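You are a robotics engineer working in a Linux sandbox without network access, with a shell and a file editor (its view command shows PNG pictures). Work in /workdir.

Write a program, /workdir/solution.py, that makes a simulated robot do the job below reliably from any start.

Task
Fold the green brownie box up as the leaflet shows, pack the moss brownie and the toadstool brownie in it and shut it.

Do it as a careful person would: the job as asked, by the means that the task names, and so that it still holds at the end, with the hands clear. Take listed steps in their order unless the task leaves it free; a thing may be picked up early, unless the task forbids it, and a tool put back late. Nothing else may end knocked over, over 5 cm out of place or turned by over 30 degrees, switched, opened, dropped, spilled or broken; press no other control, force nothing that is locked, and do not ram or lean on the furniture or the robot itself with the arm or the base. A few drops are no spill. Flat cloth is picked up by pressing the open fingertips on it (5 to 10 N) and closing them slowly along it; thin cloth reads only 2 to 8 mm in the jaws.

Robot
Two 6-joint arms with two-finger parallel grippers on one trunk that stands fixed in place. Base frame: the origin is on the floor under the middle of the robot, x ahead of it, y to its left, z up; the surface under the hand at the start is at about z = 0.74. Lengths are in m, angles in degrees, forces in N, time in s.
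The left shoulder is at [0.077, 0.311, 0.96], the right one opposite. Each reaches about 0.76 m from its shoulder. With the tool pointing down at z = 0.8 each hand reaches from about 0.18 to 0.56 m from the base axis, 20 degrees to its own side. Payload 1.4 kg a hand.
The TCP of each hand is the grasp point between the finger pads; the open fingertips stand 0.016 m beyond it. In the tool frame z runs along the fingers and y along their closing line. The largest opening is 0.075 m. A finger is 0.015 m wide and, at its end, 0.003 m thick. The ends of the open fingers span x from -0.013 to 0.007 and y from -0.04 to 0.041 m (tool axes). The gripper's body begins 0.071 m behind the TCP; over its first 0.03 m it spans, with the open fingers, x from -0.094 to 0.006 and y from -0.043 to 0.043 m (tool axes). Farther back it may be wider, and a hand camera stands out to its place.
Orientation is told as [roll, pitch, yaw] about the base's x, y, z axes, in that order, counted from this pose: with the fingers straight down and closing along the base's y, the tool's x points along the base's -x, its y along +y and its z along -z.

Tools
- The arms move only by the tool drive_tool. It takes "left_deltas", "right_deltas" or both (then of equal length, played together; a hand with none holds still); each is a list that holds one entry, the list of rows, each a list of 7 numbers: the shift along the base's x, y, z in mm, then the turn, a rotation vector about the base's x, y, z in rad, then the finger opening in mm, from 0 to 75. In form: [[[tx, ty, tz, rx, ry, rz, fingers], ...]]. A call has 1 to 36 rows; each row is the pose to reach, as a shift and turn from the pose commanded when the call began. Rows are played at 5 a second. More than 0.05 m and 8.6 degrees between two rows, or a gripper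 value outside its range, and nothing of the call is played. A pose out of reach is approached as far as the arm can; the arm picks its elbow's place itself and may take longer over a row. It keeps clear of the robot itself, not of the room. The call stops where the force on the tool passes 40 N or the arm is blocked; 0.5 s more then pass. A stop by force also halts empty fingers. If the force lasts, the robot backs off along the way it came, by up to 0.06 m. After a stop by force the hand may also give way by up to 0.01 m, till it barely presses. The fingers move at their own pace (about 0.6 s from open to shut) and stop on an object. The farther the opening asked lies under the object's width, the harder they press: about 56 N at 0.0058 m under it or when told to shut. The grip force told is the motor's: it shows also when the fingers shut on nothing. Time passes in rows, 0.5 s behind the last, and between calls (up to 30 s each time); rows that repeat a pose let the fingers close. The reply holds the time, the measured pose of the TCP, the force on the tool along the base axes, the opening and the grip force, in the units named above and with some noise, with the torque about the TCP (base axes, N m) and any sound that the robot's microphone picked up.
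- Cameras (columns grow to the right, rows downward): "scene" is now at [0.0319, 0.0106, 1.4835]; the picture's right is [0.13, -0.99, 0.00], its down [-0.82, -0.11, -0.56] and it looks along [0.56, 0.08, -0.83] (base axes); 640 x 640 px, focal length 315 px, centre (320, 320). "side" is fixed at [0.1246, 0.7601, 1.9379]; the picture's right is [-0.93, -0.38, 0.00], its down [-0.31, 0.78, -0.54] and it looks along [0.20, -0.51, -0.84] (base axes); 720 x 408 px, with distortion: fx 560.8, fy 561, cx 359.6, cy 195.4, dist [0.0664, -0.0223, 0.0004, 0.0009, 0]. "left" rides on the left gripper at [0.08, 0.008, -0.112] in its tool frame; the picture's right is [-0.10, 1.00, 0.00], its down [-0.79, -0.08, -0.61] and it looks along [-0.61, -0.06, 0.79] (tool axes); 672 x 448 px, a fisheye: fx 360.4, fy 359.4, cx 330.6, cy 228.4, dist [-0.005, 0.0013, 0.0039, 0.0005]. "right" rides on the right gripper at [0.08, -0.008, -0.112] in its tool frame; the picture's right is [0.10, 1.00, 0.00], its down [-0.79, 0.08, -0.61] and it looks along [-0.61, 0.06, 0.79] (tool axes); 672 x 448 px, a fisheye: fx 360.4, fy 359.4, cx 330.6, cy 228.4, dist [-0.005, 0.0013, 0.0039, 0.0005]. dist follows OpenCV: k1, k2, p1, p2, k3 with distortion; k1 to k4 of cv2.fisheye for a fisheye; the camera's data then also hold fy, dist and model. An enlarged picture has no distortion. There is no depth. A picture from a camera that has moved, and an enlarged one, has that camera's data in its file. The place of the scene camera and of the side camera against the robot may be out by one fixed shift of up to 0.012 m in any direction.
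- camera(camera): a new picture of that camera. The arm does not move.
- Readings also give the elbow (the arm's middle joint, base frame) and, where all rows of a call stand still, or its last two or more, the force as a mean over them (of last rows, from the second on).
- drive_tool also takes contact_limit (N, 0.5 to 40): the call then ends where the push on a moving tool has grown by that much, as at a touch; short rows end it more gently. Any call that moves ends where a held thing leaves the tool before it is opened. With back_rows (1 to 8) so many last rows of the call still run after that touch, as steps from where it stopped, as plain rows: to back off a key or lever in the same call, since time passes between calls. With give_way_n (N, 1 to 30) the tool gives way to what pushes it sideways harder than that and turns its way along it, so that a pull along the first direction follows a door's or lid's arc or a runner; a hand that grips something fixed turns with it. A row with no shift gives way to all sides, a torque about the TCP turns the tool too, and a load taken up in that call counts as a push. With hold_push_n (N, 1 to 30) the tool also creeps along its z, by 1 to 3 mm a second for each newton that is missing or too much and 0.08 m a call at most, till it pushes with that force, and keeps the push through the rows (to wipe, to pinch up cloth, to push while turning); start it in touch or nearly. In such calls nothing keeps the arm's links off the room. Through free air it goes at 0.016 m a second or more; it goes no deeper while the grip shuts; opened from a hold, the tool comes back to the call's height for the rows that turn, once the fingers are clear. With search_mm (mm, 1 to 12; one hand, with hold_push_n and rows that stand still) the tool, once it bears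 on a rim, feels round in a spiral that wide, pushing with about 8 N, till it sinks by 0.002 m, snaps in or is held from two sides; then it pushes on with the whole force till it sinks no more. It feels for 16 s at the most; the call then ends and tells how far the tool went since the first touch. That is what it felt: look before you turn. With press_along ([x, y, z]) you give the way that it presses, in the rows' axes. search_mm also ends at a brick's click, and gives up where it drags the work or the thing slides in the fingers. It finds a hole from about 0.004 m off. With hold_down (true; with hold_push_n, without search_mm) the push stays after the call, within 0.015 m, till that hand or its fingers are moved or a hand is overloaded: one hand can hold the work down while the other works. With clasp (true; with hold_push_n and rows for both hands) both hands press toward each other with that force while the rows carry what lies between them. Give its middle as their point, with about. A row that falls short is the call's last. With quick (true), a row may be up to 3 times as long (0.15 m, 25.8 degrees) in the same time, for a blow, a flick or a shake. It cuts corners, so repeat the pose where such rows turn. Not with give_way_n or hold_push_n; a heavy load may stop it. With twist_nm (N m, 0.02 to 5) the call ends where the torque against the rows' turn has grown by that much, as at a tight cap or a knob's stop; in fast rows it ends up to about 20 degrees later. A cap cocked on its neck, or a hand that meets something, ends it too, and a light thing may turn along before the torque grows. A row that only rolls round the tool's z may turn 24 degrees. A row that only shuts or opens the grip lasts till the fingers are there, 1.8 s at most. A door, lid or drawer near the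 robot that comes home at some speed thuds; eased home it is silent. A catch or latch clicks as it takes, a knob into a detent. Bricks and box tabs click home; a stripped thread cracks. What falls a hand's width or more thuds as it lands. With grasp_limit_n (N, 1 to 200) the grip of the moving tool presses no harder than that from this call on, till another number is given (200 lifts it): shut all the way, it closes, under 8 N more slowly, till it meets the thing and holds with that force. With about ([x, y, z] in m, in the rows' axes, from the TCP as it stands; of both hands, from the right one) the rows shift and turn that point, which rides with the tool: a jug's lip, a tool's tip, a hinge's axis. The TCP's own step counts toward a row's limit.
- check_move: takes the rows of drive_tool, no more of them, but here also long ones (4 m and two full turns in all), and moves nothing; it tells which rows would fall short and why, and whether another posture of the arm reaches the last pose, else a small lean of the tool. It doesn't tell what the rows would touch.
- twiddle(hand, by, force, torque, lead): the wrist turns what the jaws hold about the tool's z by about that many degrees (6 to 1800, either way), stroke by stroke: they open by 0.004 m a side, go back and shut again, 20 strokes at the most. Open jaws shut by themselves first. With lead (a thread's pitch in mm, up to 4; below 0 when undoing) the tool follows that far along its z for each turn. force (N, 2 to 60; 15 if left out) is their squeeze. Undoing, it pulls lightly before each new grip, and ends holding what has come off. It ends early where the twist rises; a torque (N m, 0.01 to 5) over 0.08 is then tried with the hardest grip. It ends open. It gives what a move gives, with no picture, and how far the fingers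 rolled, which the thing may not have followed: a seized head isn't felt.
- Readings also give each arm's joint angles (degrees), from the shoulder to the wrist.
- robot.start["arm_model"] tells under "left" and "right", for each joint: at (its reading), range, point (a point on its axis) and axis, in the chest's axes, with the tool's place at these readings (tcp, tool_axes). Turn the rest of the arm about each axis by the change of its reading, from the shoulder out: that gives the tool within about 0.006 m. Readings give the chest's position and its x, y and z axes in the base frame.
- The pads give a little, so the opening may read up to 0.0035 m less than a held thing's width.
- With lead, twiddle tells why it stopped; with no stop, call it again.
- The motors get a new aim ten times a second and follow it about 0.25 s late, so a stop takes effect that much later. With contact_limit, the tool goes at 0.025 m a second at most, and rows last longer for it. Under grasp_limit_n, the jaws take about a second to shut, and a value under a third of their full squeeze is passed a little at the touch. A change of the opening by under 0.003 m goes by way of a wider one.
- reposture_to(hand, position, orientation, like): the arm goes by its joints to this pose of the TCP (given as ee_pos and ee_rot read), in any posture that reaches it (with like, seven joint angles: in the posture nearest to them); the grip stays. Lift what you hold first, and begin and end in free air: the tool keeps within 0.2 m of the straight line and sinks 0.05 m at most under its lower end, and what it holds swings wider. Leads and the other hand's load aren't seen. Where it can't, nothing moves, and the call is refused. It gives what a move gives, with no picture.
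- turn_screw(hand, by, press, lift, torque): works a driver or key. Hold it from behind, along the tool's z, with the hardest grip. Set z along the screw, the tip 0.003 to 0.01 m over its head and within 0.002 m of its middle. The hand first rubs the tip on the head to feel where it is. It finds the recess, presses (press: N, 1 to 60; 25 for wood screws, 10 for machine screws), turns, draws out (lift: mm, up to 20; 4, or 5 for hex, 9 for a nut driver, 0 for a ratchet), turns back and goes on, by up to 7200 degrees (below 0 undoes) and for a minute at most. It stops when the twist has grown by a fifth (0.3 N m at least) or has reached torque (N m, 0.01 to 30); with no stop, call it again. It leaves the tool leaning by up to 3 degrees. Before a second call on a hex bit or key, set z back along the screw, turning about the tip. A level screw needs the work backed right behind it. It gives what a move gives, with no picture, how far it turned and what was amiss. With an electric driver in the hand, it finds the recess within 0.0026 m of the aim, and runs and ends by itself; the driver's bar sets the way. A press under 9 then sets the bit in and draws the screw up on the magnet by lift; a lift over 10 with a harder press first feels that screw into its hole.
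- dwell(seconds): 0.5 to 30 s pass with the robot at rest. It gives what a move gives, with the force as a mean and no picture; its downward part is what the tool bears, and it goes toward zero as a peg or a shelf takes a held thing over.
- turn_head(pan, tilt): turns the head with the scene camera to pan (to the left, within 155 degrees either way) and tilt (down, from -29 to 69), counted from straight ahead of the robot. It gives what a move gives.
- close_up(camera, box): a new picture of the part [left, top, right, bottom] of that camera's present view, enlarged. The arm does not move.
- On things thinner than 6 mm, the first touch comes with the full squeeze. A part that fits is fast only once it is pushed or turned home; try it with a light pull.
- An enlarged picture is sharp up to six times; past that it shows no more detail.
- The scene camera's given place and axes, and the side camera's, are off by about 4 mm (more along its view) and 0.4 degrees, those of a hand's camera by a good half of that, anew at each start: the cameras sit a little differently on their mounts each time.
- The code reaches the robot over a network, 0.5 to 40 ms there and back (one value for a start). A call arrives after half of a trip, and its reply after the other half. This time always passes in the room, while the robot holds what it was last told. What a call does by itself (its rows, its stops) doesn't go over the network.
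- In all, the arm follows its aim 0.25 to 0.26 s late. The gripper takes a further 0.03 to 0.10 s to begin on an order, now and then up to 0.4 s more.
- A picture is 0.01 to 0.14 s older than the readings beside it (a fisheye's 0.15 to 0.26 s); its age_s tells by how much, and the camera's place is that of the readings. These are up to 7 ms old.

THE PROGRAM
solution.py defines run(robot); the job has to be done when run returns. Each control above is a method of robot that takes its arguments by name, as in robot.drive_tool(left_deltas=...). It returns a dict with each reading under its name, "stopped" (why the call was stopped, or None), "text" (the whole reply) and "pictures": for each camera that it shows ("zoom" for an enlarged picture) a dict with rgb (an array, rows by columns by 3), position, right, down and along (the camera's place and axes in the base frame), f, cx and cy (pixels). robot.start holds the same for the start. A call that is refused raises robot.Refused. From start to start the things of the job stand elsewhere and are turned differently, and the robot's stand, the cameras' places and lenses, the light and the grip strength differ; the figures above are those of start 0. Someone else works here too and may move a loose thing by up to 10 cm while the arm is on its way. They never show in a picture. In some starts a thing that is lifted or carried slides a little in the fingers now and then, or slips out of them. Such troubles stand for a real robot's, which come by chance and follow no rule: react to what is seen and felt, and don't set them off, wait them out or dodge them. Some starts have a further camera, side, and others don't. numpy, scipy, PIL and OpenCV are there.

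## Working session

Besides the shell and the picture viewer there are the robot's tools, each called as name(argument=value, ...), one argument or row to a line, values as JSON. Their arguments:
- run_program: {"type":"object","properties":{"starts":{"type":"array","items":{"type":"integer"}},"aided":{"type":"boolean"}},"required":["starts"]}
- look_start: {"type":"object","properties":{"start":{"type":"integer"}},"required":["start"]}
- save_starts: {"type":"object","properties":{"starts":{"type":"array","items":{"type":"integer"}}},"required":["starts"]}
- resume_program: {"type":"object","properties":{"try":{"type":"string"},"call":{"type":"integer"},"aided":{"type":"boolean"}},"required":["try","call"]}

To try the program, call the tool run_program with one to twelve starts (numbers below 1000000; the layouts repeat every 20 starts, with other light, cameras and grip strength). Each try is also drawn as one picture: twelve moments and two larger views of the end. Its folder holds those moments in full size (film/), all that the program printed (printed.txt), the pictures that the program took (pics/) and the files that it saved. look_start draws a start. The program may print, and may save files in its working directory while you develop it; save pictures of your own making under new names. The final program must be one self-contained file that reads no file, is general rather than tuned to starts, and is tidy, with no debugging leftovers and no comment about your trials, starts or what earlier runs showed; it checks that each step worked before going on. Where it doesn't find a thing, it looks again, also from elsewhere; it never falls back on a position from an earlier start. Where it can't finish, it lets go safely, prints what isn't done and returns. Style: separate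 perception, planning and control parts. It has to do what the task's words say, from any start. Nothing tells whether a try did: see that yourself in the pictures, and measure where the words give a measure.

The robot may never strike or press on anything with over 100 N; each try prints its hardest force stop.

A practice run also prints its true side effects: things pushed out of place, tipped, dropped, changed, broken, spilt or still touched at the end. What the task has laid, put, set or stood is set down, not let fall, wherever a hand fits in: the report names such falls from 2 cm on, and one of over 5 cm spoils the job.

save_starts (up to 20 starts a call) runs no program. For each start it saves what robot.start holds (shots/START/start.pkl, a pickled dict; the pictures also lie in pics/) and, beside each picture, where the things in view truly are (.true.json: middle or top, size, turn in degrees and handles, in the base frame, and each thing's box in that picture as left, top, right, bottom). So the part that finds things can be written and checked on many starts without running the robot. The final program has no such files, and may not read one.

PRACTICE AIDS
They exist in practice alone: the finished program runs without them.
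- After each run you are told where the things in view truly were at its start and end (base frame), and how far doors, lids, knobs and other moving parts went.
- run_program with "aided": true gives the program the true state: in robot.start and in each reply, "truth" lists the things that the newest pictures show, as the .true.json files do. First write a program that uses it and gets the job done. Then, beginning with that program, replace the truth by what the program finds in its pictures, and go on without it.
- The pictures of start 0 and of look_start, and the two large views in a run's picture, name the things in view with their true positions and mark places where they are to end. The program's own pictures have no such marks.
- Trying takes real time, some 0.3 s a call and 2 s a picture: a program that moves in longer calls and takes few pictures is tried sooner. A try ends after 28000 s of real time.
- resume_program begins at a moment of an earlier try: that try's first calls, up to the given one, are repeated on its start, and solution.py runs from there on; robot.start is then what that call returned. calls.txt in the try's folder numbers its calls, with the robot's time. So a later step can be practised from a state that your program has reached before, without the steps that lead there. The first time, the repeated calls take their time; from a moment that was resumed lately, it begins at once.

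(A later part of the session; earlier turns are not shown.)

run_program(
  starts=[102,107,105,109,111,117,118,119,134,120,121,126],
  aided=true,
)

```text
start 102: the program ran to its end; ended at 706 s after 399 calls; force stops 0; side effects: none; picture: runs/054_start102/film.png
truly, at the start (base frame, m): green brownie box middle [0.368, -0.106, 0.741], turned -179.0 degrees; moss brownie middle [0.259, 0.208, 0.758], turned -93.0 degrees; green brownie box inside top [0.368, -0.108, 0.743], turned -179.0 degrees; toadstool brownie middle [0.379, 0.202, 0.758], turned -93.0 degrees; marble brownie board middle [0.319, 0.205, 0.744], turned -93.0 degrees; forked fir half middle [0.408, 0.358, 0.788], turned -90.0 degrees; cottage fence middle [0.358, 0.375, 0.771], turned -90.0 degrees; green brownie box right side middle [0.265, -0.109, 0.741], turned to -0.0 degrees (shut 90.0, open 0.0); green brownie box right front ear middle [0.263, -0.011, 0.741], turned to -0.0 degrees (shut 90.0, open 0.0); pointed fir half middle [0.458, 0.358, 0.792], turned -90.0 degrees; green brownie box inner wall middle [0.365, 0.066, 0.741], turned to -0.0 degrees (shut 90.0, open 0.0); green brownie box front wall middle [0.366, -0.003, 0.741], turned to -0.0 degrees (shut 90.0, open 0.0); green brownie box right back ear middle [0.267, -0.206, 0.741], turned to 0.0 degrees (shut 90.0, open 0.0); green brownie box wall top middle [0.366, 0.032, 0.741], turned to -0.0 degrees (shut 90.0, open 0.0); wafer ridge roll middle [0.248, 0.42, 0.76], turned 0.0 degrees; fir drying rack middle [0.408, 0.41, 0.749], turned -90.0 degrees
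truly, at the end (base frame, m): green brownie box middle [0.403, -0.108, 0.741], turned 178.0 degrees; moss brownie middle [0.37, -0.121, 0.753], turned -179.0 degrees; green brownie box inside top [0.402, -0.11, 0.743], turned 178.0 degrees; toadstool brownie middle [0.431, -0.124, 0.753], turned 180.0 degrees; wafer ridge roll middle [0.248, 0.42, 0.76], turned 0.0 degrees; cottage door middle [0.358, 0.472, 0.775], turned -90.0 degrees; marble wafer board middle [0.248, 0.42, 0.748], turned -90.0 degrees; cottage fence middle [0.358, 0.375, 0.771], turned -90.0 degrees; forked fir half middle [0.408, 0.462, 0.788], turned -90.0 degrees; forked fir half middle [0.408, 0.358, 0.788], turned -90.0 degrees; fir drying rack middle [0.408, 0.41, 0.749], turned -90.0 degrees; pointed fir half middle [0.458, 0.462, 0.792], turned -90.0 degrees; pointed fir half middle [0.458, 0.358, 0.792], turned -90.0 degrees; marble brownie board middle [0.319, 0.205, 0.744], turned -93.0 degrees; green brownie box right back ear middle [0.359, -0.175, 0.772], turned to 89.5 degrees (shut 90.0, open 0.0); green brownie box back wall middle [0.4, -0.181, 0.773], turned to 88.2 degrees (shut 90.0, open 0.0)
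truly, parts that move: green brownie box right side turns from 90 (shut) to 0 (open) degrees: -0 at the start, -0 to 160.8 on the way, 90.9 at the end; green brownie box right front ear turns from 90 (shut) to 0 (open) degrees: -0 at the start, -77.1 to 150.7 on the way, 89.6 at the end; green brownie box inner wall turns from 90 (shut) to 0 (open) degrees: -0 at the start, -0 to 108.9 on the way, 97.8 at the end; green brownie box front wall turns from 90 (shut) to 0 (open) degrees: -0 at the start, -7.7 to 90.4 on the way, 89.6 at the end; green brownie box right back ear turns from 90 (shut) to 0 (open) degrees: 0 at the start, -77 to 152.7 on the way, 89.5 at the end; green brownie box wall top turns from 90 (shut) to 0 (open) degrees: -0 at the start, -0.4 to 98.2 on the way, 81.4 at the end; green brownie box lid flap turns from 90 (shut) to 0 (open) degrees: -0 at the start, -18.9 to 117.6 on the way, 85.2 at the end; green brownie box right lid wing turns from 90 (shut) to 0 (open) degrees: 0 at the start, 0 to 159.1 on the way, 93.6 at the end
The box is folded, packed and shut.

start 107: the program ran to its end; ended at 930 s after 598 calls; force stops 0; side effects: none; picture: runs/054_start107/film.png
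truly, at the start (base frame, m): green brownie box middle [0.272, -0.033, 0.741], turned 167.0 degrees; moss brownie middle [0.417, 0.313, 0.758], turned 108.0 degrees; green brownie box inside top [0.272, -0.034, 0.743], turned 167.0 degrees; toadstool brownie middle [0.303, 0.275, 0.758], turned 108.0 degrees; green brownie box lid flap middle [0.208, -0.32, 0.741], turned to -0.0 degrees (shut 90.0, open 0.0); green brownie box left lid wing middle [0.316, -0.252, 0.741], turned to 0.0 degrees (shut 90.0, open 0.0); green brownie box lid middle [0.229, -0.229, 0.741], turned to -0.0 degrees (shut 90.0, open 0.0); forked fir half middle [0.408, 0.458, 0.788], turned -90.0 degrees; cottage fence middle [0.358, 0.475, 0.771], turned -90.0 degrees; marble brownie board middle [0.36, 0.294, 0.744], turned 108.0 degrees; pointed fir half middle [0.458, 0.458, 0.792], turned -90.0 degrees; wafer ridge roll middle [0.248, 0.52, 0.76], turned 0.0 degrees; green brownie box left back ear middle [0.352, -0.15, 0.741], turned to 0.0 degrees (shut 90.0, open 0.0); green brownie box right lid wing middle [0.14, -0.213, 0.741], turned to 0.0 degrees (shut 90.0, open 0.0); marble wafer board middle [0.248, 0.52, 0.748], turned -90.0 degrees; fir drying rack middle [0.408, 0.51, 0.749], turned -90.0 degrees
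truly, at the end (base frame, m): green brownie box middle [0.407, -0.105, 0.741], turned 180.0 degrees; moss brownie middle [0.378, -0.115, 0.753], turned 1.0 degrees; green brownie box inside top [0.407, -0.107, 0.743], turned 180.0 degrees; toadstool brownie middle [0.437, -0.113, 0.753], turned 0.0 degrees; cottage fence middle [0.358, 0.475, 0.771], turned -90.0 degrees; wafer ridge roll middle [0.248, 0.52, 0.76], turned 0.0 degrees; forked fir half middle [0.408, 0.458, 0.788], turned -90.0 degrees; marble wafer board middle [0.248, 0.52, 0.748], turned -90.0 degrees; cottage door middle [0.358, 0.572, 0.775], turned -90.0 degrees; pointed fir half middle [0.458, 0.458, 0.792], turned -90.0 degrees; forked fir half middle [0.408, 0.562, 0.788], turned -90.0 degrees; fir drying rack middle [0.408, 0.51, 0.749], turned -90.0 degrees; marble brownie board middle [0.36, 0.294, 0.744], turned 108.0 degrees; green brownie box right back ear middle [0.365, -0.173, 0.773], turned to 89.5 degrees (shut 90.0, open 0.0); green brownie box back wall middle [0.407, -0.178, 0.773], turned to 88.1 degrees (shut 90.0, open 0.0); green brownie box left back ear middle [0.449, -0.174, 0.773], turned to 89.5 degrees (shut 90.0, open 0.0)
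truly, parts that move: green brownie box lid flap turns from 90 (shut) to 0 (open) degrees: -0 at the start, -21.1 to 120.8 on the way, 85.2 at the end; green brownie box left lid wing turns from 90 (shut) to 0 (open) degrees: 0 at the start, -0.3 to 156.8 on the way, 92.3 at the end; green brownie box lid turns from 90 (shut) to 0 (open) degrees: -0 at the start, -1.2 to 94.8 on the way, 94.7 at the end; green brownie box left back ear turns from 90 (shut) to 0 (open) degrees: 0 at the start, -76.4 to 150.5 on the way, 89.5 at the end; green brownie box right lid wing turns from 90 (shut) to 0 (open) degrees: 0 at the start, 0 to 158.7 on the way, 94.4 at the end; green brownie box back wall turns from 90 (shut) to 0 (open) degrees: -0 at the start, -2.1 to 90.4 on the way, 88.1 at the end; green brownie box left side turns from 90 (shut) to 0 (open) degrees: -0 at the start, -0 to 160.6 on the way, 89.8 at the end; green brownie box right back ear turns from 90 (shut) to 0 (open) degrees: 0 at the start, -76.8 to 152.3 on the way, 89.5 at the end
Trying to pack the moss brownie: stopped in row 1 (left hand): the held thing left the tool; the commanded pose is now the measured one
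Trying to pack the moss brownie: stopped in row 2 (left hand): the held thing left the tool; the commanded pose is now the measured one
Trying to pack the toadstool brownie: stopped in row 1 (left hand): the held thing left the tool; the commanded pose is now the measured one
Trying to pack the toadstool brownie: stopped in row 1 (left hand): the held thing left the tool; the commanded pose is now the measured one
Trying to pack the toadstool brownie: stopped in row 1 (left hand): the held thing left the tool; the commanded pose is now the measured one
Trying to pack the toadstool brownie: stopped in row 1 (left hand): the held thing left the tool; the commanded pose is now the measured one
The box is folded, packed and shut.

start 105: the program ran to its end; ended at 316 s after 260 calls; force stops 2, the hardest at 51 N; side effects: none; picture: runs/054_start105/film.png
truly, at the start (base frame, m): green brownie box middle [0.331, -0.052, 0.741], turned -175.0 degrees; moss brownie middle [0.467, 0.325, 0.758], turned 103.0 degrees; green brownie box inside top [0.331, -0.054, 0.743], turned -175.0 degrees; toadstool brownie middle [0.35, 0.298, 0.758], turned 103.0 degrees; green brownie box right side middle [0.229, -0.062, 0.741], turned to -0.0 degrees (shut 90.0, open 0.0); green brownie box right front ear middle [0.22, 0.036, 0.741], turned to -0.0 degrees (shut 90.0, open 0.0); green brownie box front wall middle [0.322, 0.051, 0.741], turned to -0.0 degrees (shut 90.0, open 0.0); green brownie box right back ear middle [0.238, -0.159, 0.741], turned to 0.0 degrees (shut 90.0, open 0.0); green brownie box back wall middle [0.341, -0.155, 0.741], turned to -0.0 degrees (shut 90.0, open 0.0); wafer ridge roll middle [0.298, 0.52, 0.76], turned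 0.0 degrees; green brownie box wall top middle [0.318, 0.086, 0.741], turned to -0.0 degrees (shut 90.0, open 0.0); marble wafer board middle [0.298, 0.52, 0.748], turned -90.0 degrees; green brownie box left side middle [0.434, -0.042, 0.741], turned to -0.0 degrees (shut 90.0, open 0.0); green brownie box inner wall middle [0.315, 0.12, 0.741], turned to -0.0 degrees (shut 90.0, open 0.0); green brownie box left front ear middle [0.425, 0.055, 0.741], turned to -0.0 degrees (shut 90.0, open 0.0); green brownie box left back ear middle [0.443, -0.14, 0.741], turned to 0.0 degrees (shut 90.0, open 0.0)
truly, at the end (base frame, m): green brownie box middle [0.386, -0.214, 0.741], turned 177.0 degrees; moss brownie middle [0.467, 0.325, 0.758], turned 103.0 degrees; green brownie box inside top [0.386, -0.215, 0.743], turned 177.0 degrees; toadstool brownie middle [0.35, 0.298, 0.758], turned 103.0 degrees; green brownie box right lid wing middle [0.287, -0.414, 0.742], turned to 0.1 degrees (shut 90.0, open 0.0); wafer ridge roll middle [0.298, 0.52, 0.76], turned 0.0 degrees; marble wafer board middle [0.298, 0.52, 0.748], turned -90.0 degrees; cottage fence middle [0.408, 0.475, 0.771], turned -90.0 degrees; green brownie box lid middle [0.377, -0.415, 0.741], turned to -0.0 degrees (shut 90.0, open 0.0); green brownie box lid flap middle [0.373, -0.508, 0.742], turned to 0.0 degrees (shut 90.0, open 0.0); green brownie box right back ear middle [0.28, -0.306, 0.748], turned to 0.1 degrees (shut 90.0, open 0.0); forked fir half middle [0.458, 0.458, 0.788], turned -90.0 degrees; cottage door middle [0.408, 0.572, 0.775], turned -90.0 degrees; green brownie box back wall middle [0.382, -0.317, 0.741], turned to 0.0 degrees (shut 90.0, open 0.0); marble brownie board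 middle [0.408, 0.311, 0.744], turned 103.0 degrees; forked fir half middle [0.458, 0.562, 0.788], turned -90.0 degrees
truly, parts that move: green brownie box right side turns from 90 (shut) to 0 (open) degrees: -0 at the start, -0 to 35.5 on the way, 11.5 at the end; green brownie box right front ear turns from 90 (shut) to 0 (open) degrees: -0 at the start, -0 to 0.3 on the way, 0.2 at the end; green brownie box front wall turns from 90 (shut) to 0 (open) degrees: -0 at the start, -0 to 0.2 on the way, 0 at the end; green brownie box right back ear turns from 90 (shut) to 0 (open) degrees: 0 at the start, 0 to 0.2 on the way, 0.1 at the end; green brownie box back wall turns from 90 (shut) to 0 (open) degrees: -0 at the start, -0 to 0.2 on the way, 0 at the end; green brownie box wall top turns from 90 (shut) to 0 (open) degrees: -0 at the start, -0 to -0 on the way, -0 at the end; green brownie box left side turns from 90 (shut) to 0 (open) degrees: -0 at the start, -0.2 to 0.3 on the way, 0.1 at the end; green brownie box inner wall turns from 90 (shut) to 0 (open) degrees: -0 at the start, -0 to -0 on the way, -0 at the end
Trying to loosen the far side: stopped in row 4 (right hand): the force on the tool passed its limit at 41 N (the readings are from after the stop); the commanded pose is now the measured one
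Trying to loosen the far side: stopped in row 3 (right hand): the force on the tool passed its limit at 51 N (the readings are from after the stop); the commanded pose is now the measured one
Not done: loosen the far side; fold the far side up; fold the near side up; fold the near front ear in; fold the far front ear in; fold the far back ear in; fold the near back ear in; roll the front wall over; click its tabs home; fold the far wing up; fold the near wing up; fold the flap up; pack the moss brownie; pack the toadstool brownie; tuck the lid in; press the lid shut.

start 109: the program ran to its end; ended at 796 s after 472 calls; force stops 0; side effects: none; picture: runs/054_start109/film.png
truly, at the start (base frame, m): green brownie box middle [0.365, -0.219, 0.741], turned 166.0 degrees; moss brownie middle [0.369, 0.096, 0.758], turned -101.0 degrees; green brownie box inside top [0.364, -0.221, 0.743], turned 166.0 degrees; toadstool brownie middle [0.487, 0.073, 0.758], turned -101.0 degrees; wafer ridge roll middle [0.298, 0.32, 0.76], turned 0.0 degrees; cottage door middle [0.408, 0.372, 0.775], turned -90.0 degrees; marble wafer board middle [0.298, 0.32, 0.748], turned -90.0 degrees; forked fir half middle [0.458, 0.362, 0.788], turned -90.0 degrees; green brownie box right side middle [0.264, -0.195, 0.741], turned to -0.0 degrees (shut 90.0, open 0.0); cottage fence middle [0.408, 0.275, 0.771], turned -90.0 degrees; green brownie box right front ear middle [0.288, -0.1, 0.741], turned to -0.0 degrees (shut 90.0, open 0.0); green brownie box right back ear middle [0.242, -0.29, 0.741], turned to 0.0 degrees (shut 90.0, open 0.0); green brownie box front wall middle [0.389, -0.119, 0.741], turned to -0.0 degrees (shut 90.0, open 0.0); pointed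 fir half middle [0.508, 0.362, 0.792], turned -90.0 degrees; forked fir half middle [0.458, 0.258, 0.788], turned -90.0 degrees; fir drying rack middle [0.458, 0.31, 0.749], turned -90.0 degrees
truly, at the end (base frame, m): green brownie box middle [0.423, -0.096, 0.741], turned 180.0 degrees; moss brownie middle [0.393, -0.104, 0.753], turned -180.0 degrees; green brownie box inside top [0.423, -0.097, 0.743], turned 180.0 degrees; toadstool brownie middle [0.454, -0.107, 0.753], turned 180.0 degrees; wafer ridge roll middle [0.298, 0.32, 0.76], turned 0.0 degrees; cottage door middle [0.408, 0.372, 0.775], turned -90.0 degrees; marble wafer board middle [0.298, 0.32, 0.748], turned -90.0 degrees; forked fir half middle [0.458, 0.362, 0.788], turned -90.0 degrees; cottage fence middle [0.408, 0.275, 0.771], turned -90.0 degrees; pointed fir half middle [0.508, 0.362, 0.792], turned -90.0 degrees; fir drying rack middle [0.458, 0.31, 0.749], turned -90.0 degrees; forked fir half middle [0.458, 0.258, 0.788], turned -90.0 degrees; green brownie box right back ear middle [0.381, -0.164, 0.773], turned to 89.5 degrees (shut 90.0, open 0.0); pointed fir half middle [0.508, 0.258, 0.792], turned -90.0 degrees; green brownie box back wall middle [0.423, -0.168, 0.773], turned to 88.1 degrees (shut 90.0, open 0.0); green brownie box left back ear middle [0.465, -0.164, 0.773], turned to 89.5 degrees (shut 90.0, open 0.0)
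truly, parts that move: green brownie box right side turns from 90 (shut) to 0 (open) degrees: -0 at the start, -0 to 160.8 on the way, 89.8 at the end; green brownie box right front ear turns from 90 (shut) to 0 (open) degrees: -0 at the start, -77.1 to 151.2 on the way, 89.6 at the end; green brownie box right back ear turns from 90 (shut) to 0 (open) degrees: 0 at the start, -77 to 151.4 on the way, 89.5 at the end; green brownie box front wall turns from 90 (shut) to 0 (open) degrees: -0 at the start, -7.7 to 90.4 on the way, 89.6 at the end; green brownie box lid turns from 90 (shut) to 0 (open) degrees: -0 at the start, -0.7 to 94.8 on the way, 94.7 at the end; green brownie box right lid wing turns from 90 (shut) to 0 (open) degrees: 0 at the start, -0.2 to 158 on the way, 93.3 at the end; green brownie box lid flap turns from 90 (shut) to 0 (open) degrees: -0 at the start, -18.9 to 115.2 on the way, 85.2 at the end; green brownie box left lid wing turns from 90 (shut) to 0 (open) degrees: 0 at the start, 0 to 155.6 on the way, 92.3 at the end
The box is folded, packed and shut.

start 111: the program ran to its end; ended at 725 s after 419 calls; force stops 0; side effects: none; picture: runs/054_start111/film.png
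truly, at the start (base frame, m): green brownie box middle [0.394, -0.152, 0.741], turned 169.0 degrees; moss brownie middle [0.406, 0.136, 0.758], turned -91.0 degrees; green brownie box inside top [0.394, -0.153, 0.743], turned 169.0 degrees; toadstool brownie middle [0.526, 0.133, 0.758], turned -91.0 degrees; green brownie box right side middle [0.293, -0.131, 0.741], turned to -0.0 degrees (shut 90.0, open 0.0); green brownie box right back ear middle [0.274, -0.227, 0.741], turned to 0.0 degrees (shut 90.0, open 0.0); green brownie box back wall middle [0.374, -0.253, 0.741], turned to -0.0 degrees (shut 90.0, open 0.0); green brownie box right front ear middle [0.313, -0.036, 0.741], turned to -0.0 degrees (shut 90.0, open 0.0); green brownie box front wall middle [0.415, -0.05, 0.741], turned to -0.0 degrees (shut 90.0, open 0.0); green brownie box right lid wing middle [0.265, -0.334, 0.741], turned to 0.0 degrees (shut 90.0, open 0.0); green brownie box wall top middle [0.422, -0.016, 0.741], turned to -0.0 degrees (shut 90.0, open 0.0); green brownie box lid middle [0.354, -0.349, 0.741], turned to -0.0 degrees (shut 90.0, open 0.0); green brownie box left side middle [0.495, -0.172, 0.741], turned to -0.0 degrees (shut 90.0, open 0.0); green brownie box left back ear middle [0.476, -0.268, 0.741], turned to 0.0 degrees (shut 90.0, open 0.0); marble brownie board middle [0.466, 0.135, 0.744], turned -91.0 degrees; green brownie box inner wall middle [0.428, 0.018, 0.741], turned to -0.0 degrees (shut 90.0, open 0.0)
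truly, at the end (base frame, m): green brownie box middle [0.408, -0.095, 0.741], turned -177.0 degrees; moss brownie middle [0.38, -0.109, 0.753], turned -178.0 degrees; green brownie box inside top [0.408, -0.097, 0.743], turned -177.0 degrees; toadstool brownie middle [0.442, -0.107, 0.753], turned -178.0 degrees; wafer ridge roll middle [0.348, 0.42, 0.76], turned 0.0 degrees; marble wafer board middle [0.348, 0.42, 0.748], turned -90.0 degrees; cottage door middle [0.458, 0.472, 0.775], turned -90.0 degrees; cottage fence middle [0.458, 0.375, 0.771], turned -90.0 degrees; forked fir half middle [0.508, 0.462, 0.788], turned -90.0 degrees; forked fir half middle [0.508, 0.358, 0.788], turned -90.0 degrees; fir drying rack middle [0.508, 0.41, 0.749], turned -90.0 degrees; pointed fir half middle [0.558, 0.462, 0.792], turned -90.0 degrees; pointed fir half middle [0.558, 0.358, 0.792], turned -90.0 degrees; green brownie box right back ear middle [0.369, -0.165, 0.773], turned to 89.5 degrees (shut 90.0, open 0.0); green brownie box back wall middle [0.411, -0.167, 0.773], turned to 88.2 degrees (shut 90.0, open 0.0); green brownie box left back ear middle [0.453, -0.161, 0.773], turned to 89.5 degrees (shut 90.0, open 0.0)
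truly, parts that move: green brownie box right side turns from 90 (shut) to 0 (open) degrees: -0 at the start, -0 to 160.8 on the way, 90 at the end; green brownie box right back ear turns from 90 (shut) to 0 (open) degrees: 0 at the start, -76.9 to 147.7 on the way, 89.5 at the end; green brownie box back wall turns from 90 (shut) to 0 (open) degrees: -0 at the start, -2.3 to 90.4 on the way, 88.2 at the end; green brownie box right front ear turns from 90 (shut) to 0 (open) degrees: -0 at the start, -77 to 150.7 on the way, 89.6 at the end; green brownie box front wall turns from 90 (shut) to 0 (open) degrees: -0 at the start, -7.5 to 90.4 on the way, 89.6 at the end; green brownie box right lid wing turns from 90 (shut) to 0 (open) degrees: 0 at the start, -0.6 to 158.4 on the way, 93.3 at the end; green brownie box wall top turns from 90 (shut) to 0 (open) degrees: -0 at the start, -0.3 to 97.8 on the way, 81.4 at the end; green brownie box lid turns from 90 (shut) to 0 (open) degrees: -0 at the start, -1.1 to 94.8 on the way, 94.7 at the end
The box is folded, packed and shut.

start 117: the program ran to its end; ended at 761 s after 438 calls; force stops 0; side effects: none; picture: runs/054_start117/film.png
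truly, at the start (base frame, m): green brownie box middle [0.352, -0.173, 0.741], turned -165.0 degrees; moss brownie middle [0.553, 0.045, 0.758], turned -7.0 degrees; green brownie box inside top [0.352, -0.175, 0.743], turned -165.0 degrees; toadstool brownie middle [0.568, 0.164, 0.758], turned -7.0 degrees; cottage door middle [0.408, 0.422, 0.775], turned -90.0 degrees; forked fir half middle [0.458, 0.412, 0.788], turned -90.0 degrees; green brownie box back wall middle [0.378, -0.273, 0.741], turned to -0.0 degrees (shut 90.0, open 0.0); wafer ridge roll middle [0.298, 0.37, 0.76], turned 0.0 degrees; green brownie box right back ear middle [0.278, -0.294, 0.741], turned to 0.0 degrees (shut 90.0, open 0.0); green brownie box right side middle [0.252, -0.2, 0.741], turned to -0.0 degrees (shut 90.0, open 0.0); pointed fir half middle [0.508, 0.412, 0.792], turned -90.0 degrees; green brownie box left back ear middle [0.477, -0.241, 0.741], turned to 0.0 degrees (shut 90.0, open 0.0); marble wafer board middle [0.298, 0.37, 0.748], turned -90.0 degrees; cottage fence middle [0.408, 0.325, 0.771], turned -90.0 degrees; green brownie box left side middle [0.451, -0.147, 0.741], turned to -0.0 degrees (shut 90.0, open 0.0); green brownie box lid middle [0.404, -0.368, 0.741], turned to -0.0 degrees (shut 90.0, open 0.0)
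truly, at the end (base frame, m): green brownie box middle [0.42, -0.092, 0.741], turned -179.0 degrees; moss brownie middle [0.39, -0.104, 0.753], turned 3.0 degrees; green brownie box inside top [0.42, -0.094, 0.743], turned -179.0 degrees; toadstool brownie middle [0.45, -0.101, 0.753], turned 1.0 degrees; wafer ridge roll middle [0.298, 0.37, 0.76], turned 0.0 degrees; marble wafer board middle [0.298, 0.37, 0.748], turned -90.0 degrees; cottage door middle [0.408, 0.422, 0.775], turned -90.0 degrees; cottage fence middle [0.408, 0.325, 0.771], turned -90.0 degrees; forked fir half middle [0.458, 0.412, 0.788], turned -90.0 degrees; fir drying rack middle [0.458, 0.36, 0.749], turned -90.0 degrees; forked fir half middle [0.458, 0.308, 0.788], turned -90.0 degrees; pointed fir half middle [0.508, 0.412, 0.792], turned -90.0 degrees; pointed fir half middle [0.508, 0.308, 0.792], turned -90.0 degrees; green brownie box right back ear middle [0.38, -0.162, 0.773], turned to 89.5 degrees (shut 90.0, open 0.0); green brownie box back wall middle [0.421, -0.165, 0.773], turned to 88.2 degrees (shut 90.0, open 0.0); green brownie box left back ear middle [0.463, -0.16, 0.773], turned to 89.5 degrees (shut 90.0, open 0.0)
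truly, parts that move: green brownie box back wall turns from 90 (shut) to 0 (open) degrees: -0 at the start, -2 to 90.4 on the way, 88.2 at the end; green brownie box right back ear turns from 90 (shut) to 0 (open) degrees: 0 at the start, -77.5 to 153 on the way, 89.5 at the end; green brownie box right side turns from 90 (shut) to 0 (open) degrees: -0 at the start, -0 to 161 on the way, 90.7 at the end; green brownie box left back ear turns from 90 (shut) to 0 (open) degrees: 0 at the start, -70.7 to 150.8 on the way, 89.5 at the end; green brownie box left side turns from 90 (shut) to 0 (open) degrees: -0 at the start, -0 to 159 on the way, 89.8 at the end; green brownie box lid turns from 90 (shut) to 0 (open) degrees: -0 at the start, -0.8 to 94.8 on the way, 94.7 at the end; green brownie box right lid wing turns from 90 (shut) to 0 (open) degrees: 0 at the start, -0.3 to 158 on the way, 93.5 at the end; green brownie box lid flap turns from 90 (shut) to 0 (open) degrees: -0 at the start, -22.3 to 123.2 on the way, 85.2 at the end
Trying to pack the moss brownie: row 1 (row 1: the arm can't take that pose from this posture; short by 0.011 m and 1.0 degrees)
The box is folded, packed and shut.

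start 118: the program ran to its end; ended at 761 s after 449 calls; force stops 0; side effects: none; picture: runs/054_start118/film.png
truly, at the start (base frame, m): green brownie box middle [0.356, -0.153, 0.741], turned 177.0 degrees; moss brownie middle [0.597, 0.188, 0.758], turned 84.0 degrees; green brownie box inside top [0.356, -0.155, 0.743], turned 177.0 degrees; toadstool brownie middle [0.478, 0.199, 0.758], turned 84.0 degrees; cottage door middle [0.408, 0.472, 0.775], turned -90.0 degrees; wafer ridge roll middle [0.298, 0.42, 0.76], turned 0.0 degrees; forked fir half middle [0.458, 0.462, 0.788], turned -90.0 degrees; marble wafer board middle [0.298, 0.42, 0.748], turned -90.0 degrees; cottage fence middle [0.408, 0.375, 0.771], turned -90.0 degrees; pointed fir half middle [0.508, 0.462, 0.792], turned -90.0 degrees; green brownie box right front ear middle [0.258, -0.05, 0.741], turned to -0.0 degrees (shut 90.0, open 0.0); green brownie box right side middle [0.253, -0.148, 0.741], turned to -0.0 degrees (shut 90.0, open 0.0); fir drying rack middle [0.458, 0.41, 0.749], turned -90.0 degrees; forked fir half middle [0.458, 0.358, 0.788], turned -90.0 degrees; green brownie box front wall middle [0.361, -0.05, 0.741], turned to -0.0 degrees (shut 90.0, open 0.0); green brownie box wall top middle [0.362, -0.015, 0.741], turned to -0.0 degrees (shut 90.0, open 0.0)
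truly, at the end (base frame, m): green brownie box middle [0.404, -0.1, 0.741], turned -179.0 degrees; moss brownie middle [0.379, -0.114, 0.753], turned 2.0 degrees; green brownie box inside top [0.404, -0.102, 0.743], turned -179.0 degrees; toadstool brownie middle [0.437, -0.114, 0.753], turned 1.0 degrees; wafer ridge roll middle [0.298, 0.42, 0.76], turned 0.0 degrees; marble wafer board middle [0.298, 0.42, 0.748], turned -90.0 degrees; cottage door middle [0.408, 0.472, 0.775], turned -90.0 degrees; cottage fence middle [0.408, 0.375, 0.771], turned -90.0 degrees; forked fir half middle [0.458, 0.462, 0.788], turned -90.0 degrees; forked fir half middle [0.458, 0.358, 0.788], turned -90.0 degrees; fir drying rack middle [0.458, 0.41, 0.749], turned -90.0 degrees; pointed fir half middle [0.508, 0.462, 0.792], turned -90.0 degrees; pointed fir half middle [0.508, 0.358, 0.792], turned -90.0 degrees; green brownie box right back ear middle [0.363, -0.169, 0.773], turned to 89.5 degrees (shut 90.0, open 0.0); green brownie box back wall middle [0.405, -0.173, 0.773], turned to 88.1 degrees (shut 90.0, open 0.0); green brownie box left back ear middle [0.447, -0.168, 0.773], turned to 89.5 degrees (shut 90.0, open 0.0)
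truly, parts that move: green brownie box right front ear turns from 90 (shut) to 0 (open) degrees: -0 at the start, -77.1 to 151 on the way, 89.6 at the end; green brownie box right side turns from 90 (shut) to 0 (open) degrees: -0 at the start, -0 to 160.8 on the way, 89.8 at the end; green brownie box front wall turns from 90 (shut) to 0 (open) degrees: -0 at the start, -9 to 90.4 on the way, 89.6 at the end; green brownie box wall top turns from 90 (shut) to 0 (open) degrees: -0 at the start, -0.3 to 98 on the way, 81.9 at the end; green brownie box lid flap turns from 90 (shut) to 0 (open) degrees: -0 at the start, -20 to 114.3 on the way, 85.2 at the end; green brownie box right lid wing turns from 90 (shut) to 0 (open) degrees: 0 at the start, -0.1 to 158.6 on the way, 94 at the end; green brownie box lid turns from 90 (shut) to 0 (open) degrees: -0 at the start, -1.6 to 94.8 on the way, 94.7 at the end; green brownie box left lid wing turns from 90 (shut) to 0 (open) degrees: 0 at the start, -0.1 to 157.2 on the way, 92.6 at the end
Trying to pack the toadstool brownie: stopped in row 1 (left hand): the held thing left the tool; the commanded pose is now the measured one
The box is folded, packed and shut.

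start 119: the program ran to its end; ended at 820 s after 479 calls; force stops 0; side effects: none; picture: runs/054_start119/film.png
truly, at the start (base frame, m): green brownie box middle [0.345, -0.189, 0.741], turned -170.0 degrees; moss brownie middle [0.554, 0.114, 0.758], turned 107.0 degrees; green brownie box inside top [0.345, -0.191, 0.743], turned -170.0 degrees; toadstool brownie middle [0.44, 0.079, 0.758], turned 107.0 degrees; green brownie box back wall middle [0.364, -0.29, 0.741], turned to -0.0 degrees (shut 90.0, open 0.0); green brownie box right back ear middle [0.262, -0.304, 0.741], turned to 0.0 degrees (shut 90.0, open 0.0); green brownie box lid middle [0.382, -0.387, 0.741], turned to -0.0 degrees (shut 90.0, open 0.0); green brownie box left back ear middle [0.464, -0.266, 0.741], turned to 0.0 degrees (shut 90.0, open 0.0); wafer ridge roll middle [0.298, 0.32, 0.76], turned 0.0 degrees; green brownie box right lid wing middle [0.293, -0.407, 0.741], turned to 0.0 degrees (shut 90.0, open 0.0); cottage door middle [0.408, 0.372, 0.775], turned -90.0 degrees; green brownie box right side middle [0.244, -0.208, 0.741], turned to -0.0 degrees (shut 90.0, open 0.0); green brownie box left lid wing middle [0.471, -0.374, 0.741], turned to 0.0 degrees (shut 90.0, open 0.0); green brownie box left side middle [0.447, -0.17, 0.741], turned to -0.0 degrees (shut 90.0, open 0.0); marble wafer board middle [0.298, 0.32, 0.748], turned -90.0 degrees; forked fir half middle [0.458, 0.362, 0.788], turned -90.0 degrees
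truly, at the end (base frame, m): green brownie box middle [0.393, -0.105, 0.741], turned 178.0 degrees; moss brownie middle [0.554, 0.114, 0.758], turned 107.0 degrees; green brownie box inside top [0.393, -0.107, 0.743], turned 178.0 degrees; toadstool brownie middle [0.44, 0.079, 0.758], turned 107.0 degrees; green brownie box lid flap middle [0.384, -0.361, 0.866], turned to -8.5 degrees (shut 90.0, open 0.0); green brownie box right lid wing middle [0.321, -0.27, 0.838], turned to 93.2 degrees (shut 90.0, open 0.0); wafer ridge roll middle [0.298, 0.32, 0.76], turned 0.0 degrees; marble wafer board middle [0.298, 0.32, 0.748], turned -90.0 degrees; cottage door middle [0.408, 0.372, 0.775], turned -90.0 degrees; green brownie box lid middle [0.387, -0.283, 0.816], turned to -0.8 degrees (shut 90.0, open 0.0); forked fir half middle [0.458, 0.362, 0.788], turned -90.0 degrees; green brownie box left lid wing middle [0.453, -0.274, 0.838], turned to 93.4 degrees (shut 90.0, open 0.0); cottage fence middle [0.408, 0.275, 0.771], turned -90.0 degrees; fir drying rack middle [0.458, 0.31, 0.749], turned -90.0 degrees; pointed fir half middle [0.508, 0.362, 0.792], turned -90.0 degrees; forked fir half middle [0.458, 0.258, 0.788], turned -90.0 degrees
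truly, parts that move: green brownie box back wall turns from 90 (shut) to 0 (open) degrees: -0 at the start, -2 to 87.1 on the way, 35.7 at the end; green brownie box right back ear turns from 90 (shut) to 0 (open) degrees: 0 at the start, -77.7 to 153.1 on the way, 89.4 at the end; green brownie box lid turns from 90 (shut) to 0 (open) degrees: -0 at the start, -0.9 to 5.9 on the way, -0.8 at the end; green brownie box left back ear turns from 90 (shut) to 0 (open) degrees: 0 at the start, -76.2 to 150.5 on the way, 88.8 at the end; green brownie box right lid wing turns from 90 (shut) to 0 (open) degrees: 0 at the start, -0.4 to 158.1 on the way, 93.2 at the end; green brownie box right side turns from 90 (shut) to 0 (open) degrees: -0 at the start, -0 to 161 on the way, 88.9 at the end; green brownie box left lid wing turns from 90 (shut) to 0 (open) degrees: 0 at the start, 0 to 157.4 on the way, 93.4 at the end; green brownie box left side turns from 90 (shut) to 0 (open) degrees: -0 at the start, -0 to 160.6 on the way, 88.9 at the end
Trying to fold the flap up: row 13 (row 13: joint 4 at its end (1 is at the shoulder); short by 0.009 m and 2.0 degrees)
Trying to fold the flap up: row 10 (row 10: joint 4 at its end (1 is at the shoulder); short by 0.015 m and 7.0 degrees)
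Trying to fold the flap up: row 10 (row 10: joint 4 at its end (1 is at the shoulder); short by 0.012 m and 7.0 degrees)
Trying to fold the flap up: row 10 (row 10: joint 4 at its end (1 is at the shoulder); short by 0.013 m and 7.0 degrees)
Trying to fold the flap up: row 1 (row 1: joint 4 at its end (1 is at the shoulder); short by 0.011 m and 6.0 degrees)
Trying to fold the flap up: row 1 (row 1: joint 4 at its end (1 is at the shoulder); short by 0.014 m and 7.0 degrees)
Trying to fold the flap up: row 9 (row 9: joint 4 at its end (1 is at the shoulder); short by 0.011 m and 6.0 degrees)
Trying to fold the flap up: row 9 (row 9: joint 4 at its end (1 is at the shoulder); short by 0.009 m and 6.0 degrees)
Not done: fold the flap up; pack the moss brownie; pack the toadstool brownie; tuck the lid in; press the lid shut.

start 134: the program ran to its end; ended at 819 s after 535 calls; force stops 1, the hardest at 43 N; side effects: bake moss broken; bake moss is still touched; picture: runs/054_start134/film.png
truly, at the start (base frame, m): green brownie box middle [0.276, -0.108, 0.741], turned -166.0 degrees; moss brownie middle [0.425, 0.257, 0.758], turned 100.0 degrees; green brownie box inside top [0.276, -0.11, 0.743], turned -166.0 degrees; toadstool brownie middle [0.307, 0.237, 0.758], turned 100.0 degrees; marble brownie board middle [0.366, 0.247, 0.744], turned 100.0 degrees; green brownie box left side middle [0.376, -0.083, 0.741], turned to -0.0 degrees (shut 90.0, open 0.0); green brownie box back wall middle [0.301, -0.208, 0.741], turned to -0.0 degrees (shut 90.0, open 0.0); green brownie box left back ear middle [0.4, -0.178, 0.741], turned to 0.0 degrees (shut 90.0, open 0.0); green brownie box front wall middle [0.251, -0.008, 0.741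], turned to -0.0 degrees (shut 90.0, open 0.0); green brownie box left front ear middle [0.353, 0.011, 0.741], turned to -0.0 degrees (shut 90.0, open 0.0); green brownie box right side middle [0.176, -0.133, 0.741], turned to -0.0 degrees (shut 90.0, open 0.0); green brownie box wall top middle [0.243, 0.026, 0.741], turned to -0.0 degrees (shut 90.0, open 0.0); green brownie box right back ear middle [0.2, -0.228, 0.741], turned to 0.0 degrees (shut 90.0, open 0.0); green brownie box right front ear middle [0.153, -0.038, 0.741], turned to -0.0 degrees (shut 90.0, open 0.0); green brownie box inner wall middle [0.234, 0.059, 0.741], turned to -0.0 degrees (shut 90.0, open 0.0); forked fir half middle [0.408, 0.408, 0.788], turned -90.0 degrees
truly, at the end (base frame, m): green brownie box middle [0.408, -0.105, 0.741], turned 177.0 degrees; moss brownie middle [0.428, 0.247, 0.758], turned 101.0 degrees; green brownie box inside top [0.408, -0.107, 0.743], turned 177.0 degrees; toadstool brownie middle [0.307, 0.237, 0.758], turned 100.0 degrees; marble brownie board middle [0.366, 0.247, 0.744], turned 100.0 degrees; forked fir half middle [0.408, 0.408, 0.788], turned -90.0 degrees; pointed fir half middle [0.458, 0.408, 0.792], turned -90.0 degrees; green brownie box lid flap middle [0.396, -0.331, 0.886], turned to 55.8 degrees (shut 90.0, open 0.0); cottage fence middle [0.358, 0.425, 0.771], turned -90.0 degrees; fir drying rack middle [0.408, 0.46, 0.749], turned -90.0 degrees; green brownie box right lid wing middle [0.334, -0.265, 0.84], turned to 93.7 degrees (shut 90.0, open 0.0); green brownie box lid middle [0.399, -0.28, 0.82], turned to 0.1 degrees (shut 90.0, open 0.0); forked fir half middle [0.408, 0.512, 0.788], turned -90.0 degrees; pointed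 fir half middle [0.458, 0.512, 0.792], turned -90.0 degrees; green brownie box front wall middle [0.411, -0.033, 0.773], turned to 89.6 degrees (shut 90.0, open 0.0); cottage door middle [0.358, 0.522, 0.775], turned -90.0 degrees
truly, parts that move: green brownie box left side turns from 90 (shut) to 0 (open) degrees: -0 at the start, -0 to 161 on the way, 90.1 at the end; green brownie box back wall turns from 90 (shut) to 0 (open) degrees: -0 at the start, -1.9 to 86.9 on the way, 37.1 at the end; green brownie box left back ear turns from 90 (shut) to 0 (open) degrees: 0 at the start, -77.7 to 150.2 on the way, 89 at the end; green brownie box front wall turns from 90 (shut) to 0 (open) degrees: -0 at the start, -5.3 to 90.4 on the way, 89.6 at the end; green brownie box left front ear turns from 90 (shut) to 0 (open) degrees: -0 at the start, -77.7 to 151.2 on the way, 89.6 at the end; green brownie box right side turns from 90 (shut) to 0 (open) degrees: -0 at the start, -0 to 160.9 on the way, 91.2 at the end; green brownie box wall top turns from 90 (shut) to 0 (open) degrees: -0 at the start, -0.3 to 98.1 on the way, 81.3 at the end; green brownie box right back ear turns from 90 (shut) to 0 (open) degrees: 0 at the start, -77.3 to 152.8 on the way, 89.4 at the end
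Trying to loosen the far side: stopped in row 3 (right hand): the force on the tool passed its limit at 43 N (the readings are from after the stop); the commanded pose is now the measured one
Trying to loosen the far side: row 1 (row 1: the arm would meet the robot's body; short by 0.009 m and 2.0 degrees)
Trying to loosen the far side: row 1 (row 1: the arm would meet the robot's body; short by 0.02 m and 0.0 degrees)
Trying to pack the moss brownie: stopped in row 1 (left hand): the held thing left the tool; the commanded pose is now the measured one
Trying to pack the moss brownie: the jaws missed the moss brownie
Trying to pack the moss brownie: the jaws missed the moss brownie
Trying to pack the moss brownie: the jaws missed the moss brownie
Trying to pack the moss brownie: the jaws missed the moss brownie
Trying to pack the moss brownie: the jaws missed the moss brownie
halted

start 120: the program ran to its end; ended at 851 s after 544 calls; force stops 0; side effects: bake moss broken; picture: runs/054_start120/film.png
truly, at the start (base frame, m): green brownie box middle [0.409, -0.101, 0.741], turned 162.0 degrees; moss brownie middle [0.554, 0.136, 0.758], turned -113.0 degrees; green brownie box inside top [0.409, -0.103, 0.743], turned 162.0 degrees; toadstool brownie middle [0.664, 0.089, 0.758], turned -113.0 degrees; cottage door middle [0.408, 0.422, 0.775], turned -90.0 degrees; forked fir half middle [0.458, 0.412, 0.788], turned -90.0 degrees; green brownie box right back ear middle [0.281, -0.161, 0.741], turned to 0.0 degrees (shut 90.0, open 0.0); wafer ridge roll middle [0.298, 0.37, 0.76], turned 0.0 degrees; green brownie box right side middle [0.312, -0.068, 0.741], turned to -0.0 degrees (shut 90.0, open 0.0); green brownie box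 back wall middle [0.377, -0.199, 0.741], turned to -0.0 degrees (shut 90.0, open 0.0); marble wafer board middle [0.298, 0.37, 0.748], turned -90.0 degrees; pointed fir half middle [0.508, 0.412, 0.792], turned -90.0 degrees; green brownie box right lid wing middle [0.259, -0.267, 0.741], turned to 0.0 degrees (shut 90.0, open 0.0); cottage fence middle [0.408, 0.325, 0.771], turned -90.0 degrees; green brownie box lid middle [0.346, -0.292, 0.741], turned to -0.0 degrees (shut 90.0, open 0.0); fir drying rack middle [0.458, 0.36, 0.749], turned -90.0 degrees
truly, at the end (base frame, m): green brownie box middle [0.403, -0.104, 0.741], turned 178.0 degrees; moss brownie middle [0.552, 0.133, 0.758], turned -116.0 degrees; green brownie box inside top [0.403, -0.105, 0.743], turned 178.0 degrees; toadstool brownie middle [0.664, 0.089, 0.758], turned -113.0 degrees; green brownie box lid flap middle [0.397, -0.33, 0.887], turned to 54.4 degrees (shut 90.0, open 0.0); wafer ridge roll middle [0.298, 0.37, 0.76], turned 0.0 degrees; marble wafer board middle [0.298, 0.37, 0.748], turned -90.0 degrees; green brownie box right lid wing middle [0.333, -0.265, 0.841], turned to 93.7 degrees (shut 90.0, open 0.0); cottage door middle [0.408, 0.422, 0.775], turned -90.0 degrees; green brownie box lid middle [0.398, -0.278, 0.82], turned to 0.1 degrees (shut 90.0, open 0.0); cottage fence middle [0.408, 0.325, 0.771], turned -90.0 degrees; forked fir half middle [0.458, 0.412, 0.788], turned -90.0 degrees; forked fir half middle [0.458, 0.308, 0.788], turned -90.0 degrees; fir drying rack middle [0.458, 0.36, 0.749], turned -90.0 degrees; green brownie box left lid wing middle [0.465, -0.268, 0.841], turned to 91.7 degrees (shut 90.0, open 0.0); pointed fir half middle [0.508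, 0.412, 0.792], turned -90.0 degrees
truly, parts that move: green brownie box right back ear turns from 90 (shut) to 0 (open) degrees: 0 at the start, -77.1 to 152.7 on the way, 89.4 at the end; green brownie box right side turns from 90 (shut) to 0 (open) degrees: -0 at the start, -0 to 160.8 on the way, 91.2 at the end; green brownie box back wall turns from 90 (shut) to 0 (open) degrees: -0 at the start, -2 to 87.4 on the way, 37.3 at the end; green brownie box right lid wing turns from 90 (shut) to 0 (open) degrees: 0 at the start, 0 to 158.5 on the way, 93.7 at the end; green brownie box lid turns from 90 (shut) to 0 (open) degrees: -0 at the start, -0.8 to 10.4 on the way, 0.1 at the end; green brownie box lid flap turns from 90 (shut) to 0 (open) degrees: -0 at the start, -12.9 to 94.7 on the way, 54.4 at the end; green brownie box left lid wing turns from 90 (shut) to 0 (open) degrees: 0 at the start, 0 to 153.6 on the way, 91.7 at the end; green brownie box left back ear turns from 90 (shut) to 0 (open) degrees: 0 at the start, -75.7 to 150 on the way, 88.9 at the end
Trying to pack the moss brownie: the jaws missed the moss brownie
Trying to pack the moss brownie: the jaws missed the moss brownie
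Trying to pack the moss brownie: the jaws missed the moss brownie
Trying to pack the moss brownie: the jaws missed the moss brownie
Trying to pack the moss brownie: the jaws missed the moss brownie
Trying to pack the moss brownie: the jaws missed the moss brownie
Trying to pack the moss brownie: the jaws missed the moss brownie
Trying to pack the moss brownie: the jaws missed the moss brownie
Not done: pack the moss brownie; pack the toadstool brownie; tuck the lid in; press the lid shut.

start 121: the program ran to its end; ended at 758 s after 440 calls; force stops 0; side effects: none; picture: runs/054_start121/film.png
truly, at the start (base frame, m): green brownie box middle [0.27, -0.127, 0.741], turned -177.0 degrees; moss brownie middle [0.402, 0.192, 0.758], turned -113.0 degrees; green brownie box inside top [0.27, -0.129, 0.743], turned -177.0 degrees; toadstool brownie middle [0.513, 0.146, 0.758], turned -113.0 degrees; green brownie box left back ear middle [0.378, -0.219, 0.741], turned to 0.0 degrees (shut 90.0, open 0.0); green brownie box back wall middle [0.276, -0.23, 0.741], turned to -0.0 degrees (shut 90.0, open 0.0); green brownie box left side middle [0.373, -0.122, 0.741], turned to -0.0 degrees (shut 90.0, open 0.0); wafer ridge roll middle [0.248, 0.42, 0.76], turned 0.0 degrees; cottage door middle [0.358, 0.472, 0.775], turned -90.0 degrees; green brownie box left lid wing middle [0.371, -0.327, 0.741], turned to 0.0 degrees (shut 90.0, open 0.0); marble wafer board middle [0.248, 0.42, 0.748], turned -90.0 degrees; green brownie box lid middle [0.281, -0.328, 0.741], turned to -0.0 degrees (shut 90.0, open 0.0); cottage fence middle [0.358, 0.375, 0.771], turned -90.0 degrees; forked fir half middle [0.408, 0.462, 0.788], turned -90.0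 degrees; green brownie box left front ear middle [0.368, -0.024, 0.741], turned to -0.0 degrees (shut 90.0, open 0.0); green brownie box right back ear middle [0.173, -0.23, 0.741], turned to 0.0 degrees (shut 90.0, open 0.0)
truly, at the end (base frame, m): green brownie box middle [0.408, -0.1, 0.741], turned 180.0 degrees; moss brownie middle [0.376, -0.11, 0.753], turned -179.0 degrees; green brownie box inside top [0.407, -0.102, 0.743], turned 180.0 degrees; toadstool brownie middle [0.436, -0.112, 0.753], turned -180.0 degrees; wafer ridge roll middle [0.248, 0.42, 0.76], turned 0.0 degrees; cottage door middle [0.358, 0.472, 0.775], turned -90.0 degrees; cottage fence middle [0.358, 0.375, 0.771], turned -90.0 degrees; marble wafer board middle [0.248, 0.42, 0.748], turned -90.0 degrees; forked fir half middle [0.408, 0.462, 0.788], turned -90.0 degrees; forked fir half middle [0.408, 0.358, 0.788], turned -90.0 degrees; fir drying rack middle [0.408, 0.41, 0.749], turned -90.0 degrees; pointed fir half middle [0.458, 0.462, 0.792], turned -90.0 degrees; pointed fir half middle [0.458, 0.358, 0.792], turned -90.0 degrees; green brownie box right back ear middle [0.366, -0.169, 0.772], turned to 89.5 degrees (shut 90.0, open 0.0); green brownie box back wall middle [0.407, -0.173, 0.773], turned to 88.1 degrees (shut 90.0, open 0.0); marble brownie board middle [0.458, 0.169, 0.744], turned -113.0 degrees
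truly, parts that move: green brownie box left back ear turns from 90 (shut) to 0 (open) degrees: 0 at the start, -75 to 151.6 on the way, 89.5 at the end; green brownie box back wall turns from 90 (shut) to 0 (open) degrees: -0 at the start, -2.2 to 90.4 on the way, 88.1 at the end; green brownie box left side turns from 90 (shut) to 0 (open) degrees: -0 at the start, -0 to 160.2 on the way, 89.8 at the end; green brownie box left lid wing turns from 90 (shut) to 0 (open) degrees: 0 at the start, 0 to 155.7 on the way, 92.3 at the end; green brownie box lid turns from 90 (shut) to 0 (open) degrees: -0 at the start, -0.5 to 94.8 on the way, 94.7 at the end; green brownie box left front ear turns from 90 (shut) to 0 (open) degrees: -0 at the start, -75 to 151.2 on the way, 89.6 at the end; green brownie box right back ear turns from 90 (shut) to 0 (open) degrees: 0 at the start, -77.4 to 152.9 on the way, 89.5 at the end; green brownie box lid flap turns from 90 (shut) to 0 (open) degrees: -0 at the start, -17.7 to 124.3 on the way, 85.2 at the end
The box is folded, packed and shut.

start 126: the program ran to its end; ended at 710 s after 403 calls; force stops 0; side effects: none; picture: runs/054_start126/film.png
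truly, at the start (base frame, m): green brownie box middle [0.448, -0.182, 0.741], turned 156.0 degrees; moss brownie middle [0.554, 0.151, 0.758], turned -120.0 degrees; green brownie box inside top [0.448, -0.183, 0.743], turned 156.0 degrees; toadstool brownie middle [0.658, 0.092, 0.758], turned -120.0 degrees; green brownie box right side middle [0.354, -0.14, 0.741], turned to -0.0 degrees (shut 90.0, open 0.0); cottage door middle [0.458, 0.422, 0.775], turned -90.0 degrees; green brownie box right back ear middle [0.315, -0.229, 0.741], turned to 0.0 degrees (shut 90.0, open 0.0); wafer ridge roll middle [0.348, 0.37, 0.76], turned 0.0 degrees; green brownie box right front ear middle [0.394, -0.051, 0.741], turned to -0.0 degrees (shut 90.0, open 0.0); marble wafer board middle [0.348, 0.37, 0.748], turned -90.0 degrees; forked fir half middle [0.508, 0.412, 0.788], turned -90.0 degrees; green brownie box back wall middle [0.407, -0.276, 0.741], turned to -0.0 degrees (shut 90.0, open 0.0); green brownie box front wall middle [0.49, -0.087, 0.741], turned to -0.0 degrees (shut 90.0, open 0.0); cottage fence middle [0.458, 0.325, 0.771], turned -90.0 degrees; pointed fir half middle [0.558, 0.412, 0.792], turned -90.0 degrees; green brownie box wall top middle [0.504, -0.055, 0.741], turned to -0.0 degrees (shut 90.0, open 0.0)
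truly, at the end (base frame, m): green brownie box middle [0.417, -0.1, 0.741], turned -179.0 degrees; moss brownie middle [0.383, -0.114, 0.753], turned -179.0 degrees; green brownie box inside top [0.417, -0.102, 0.743], turned -179.0 degrees; toadstool brownie middle [0.446, -0.108, 0.753], turned -179.0 degrees; wafer ridge roll middle [0.348, 0.37, 0.76], turned 0.0 degrees; marble wafer board middle [0.348, 0.37, 0.748], turned -90.0 degrees; cottage door middle [0.458, 0.422, 0.775], turned -90.0 degrees; cottage fence middle [0.458, 0.325, 0.771], turned -90.0 degrees; forked fir half middle [0.508, 0.412, 0.788], turned -90.0 degrees; forked fir half middle [0.508, 0.308, 0.788], turned -90.0 degrees; fir drying rack middle [0.508, 0.36, 0.749], turned -90.0 degrees; pointed fir half middle [0.558, 0.412, 0.792], turned -90.0 degrees; green brownie box right back ear middle [0.376, -0.169, 0.773], turned to 89.5 degrees (shut 90.0, open 0.0); green brownie box back wall middle [0.418, -0.173, 0.773], turned to 88.1 degrees (shut 90.0, open 0.0); pointed fir half middle [0.558, 0.308, 0.792], turned -90.0 degrees; green brownie box left back ear middle [0.46, -0.168, 0.773], turned to 89.5 degrees (shut 90.0, open 0.0)
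truly, parts that move: green brownie box right side turns from 90 (shut) to 0 (open) degrees: -0 at the start, -0 to 160.9 on the way, 90.8 at the end; green brownie box right back ear turns from 90 (shut) to 0 (open) degrees: 0 at the start, -77.3 to 152.5 on the way, 89.5 at the end; green brownie box right front ear turns from 90 (shut) to 0 (open) degrees: -0 at the start, -77.3 to 151.2 on the way, 89.6 at the end; green brownie box back wall turns from 90 (shut) to 0 (open) degrees: -0 at the start, -2.1 to 90.4 on the way, 88.1 at the end; green brownie box front wall turns from 90 (shut) to 0 (open) degrees: -0 at the start, -7.1 to 90.3 on the way, 89.6 at the end; green brownie box wall top turns from 90 (shut) to 0 (open) degrees: -0 at the start, -0.3 to 96.9 on the way, 80.9 at the end; green brownie box lid flap turns from 90 (shut) to 0 (open) degrees: -0 at the start, -15.7 to 113.1 on the way, 85.2 at the end; green brownie box right lid wing turns from 90 (shut) to 0 (open) degrees: 0 at the start, 0 to 157.8 on the way, 93.6 at the end
The box is folded, packed and shut.
```

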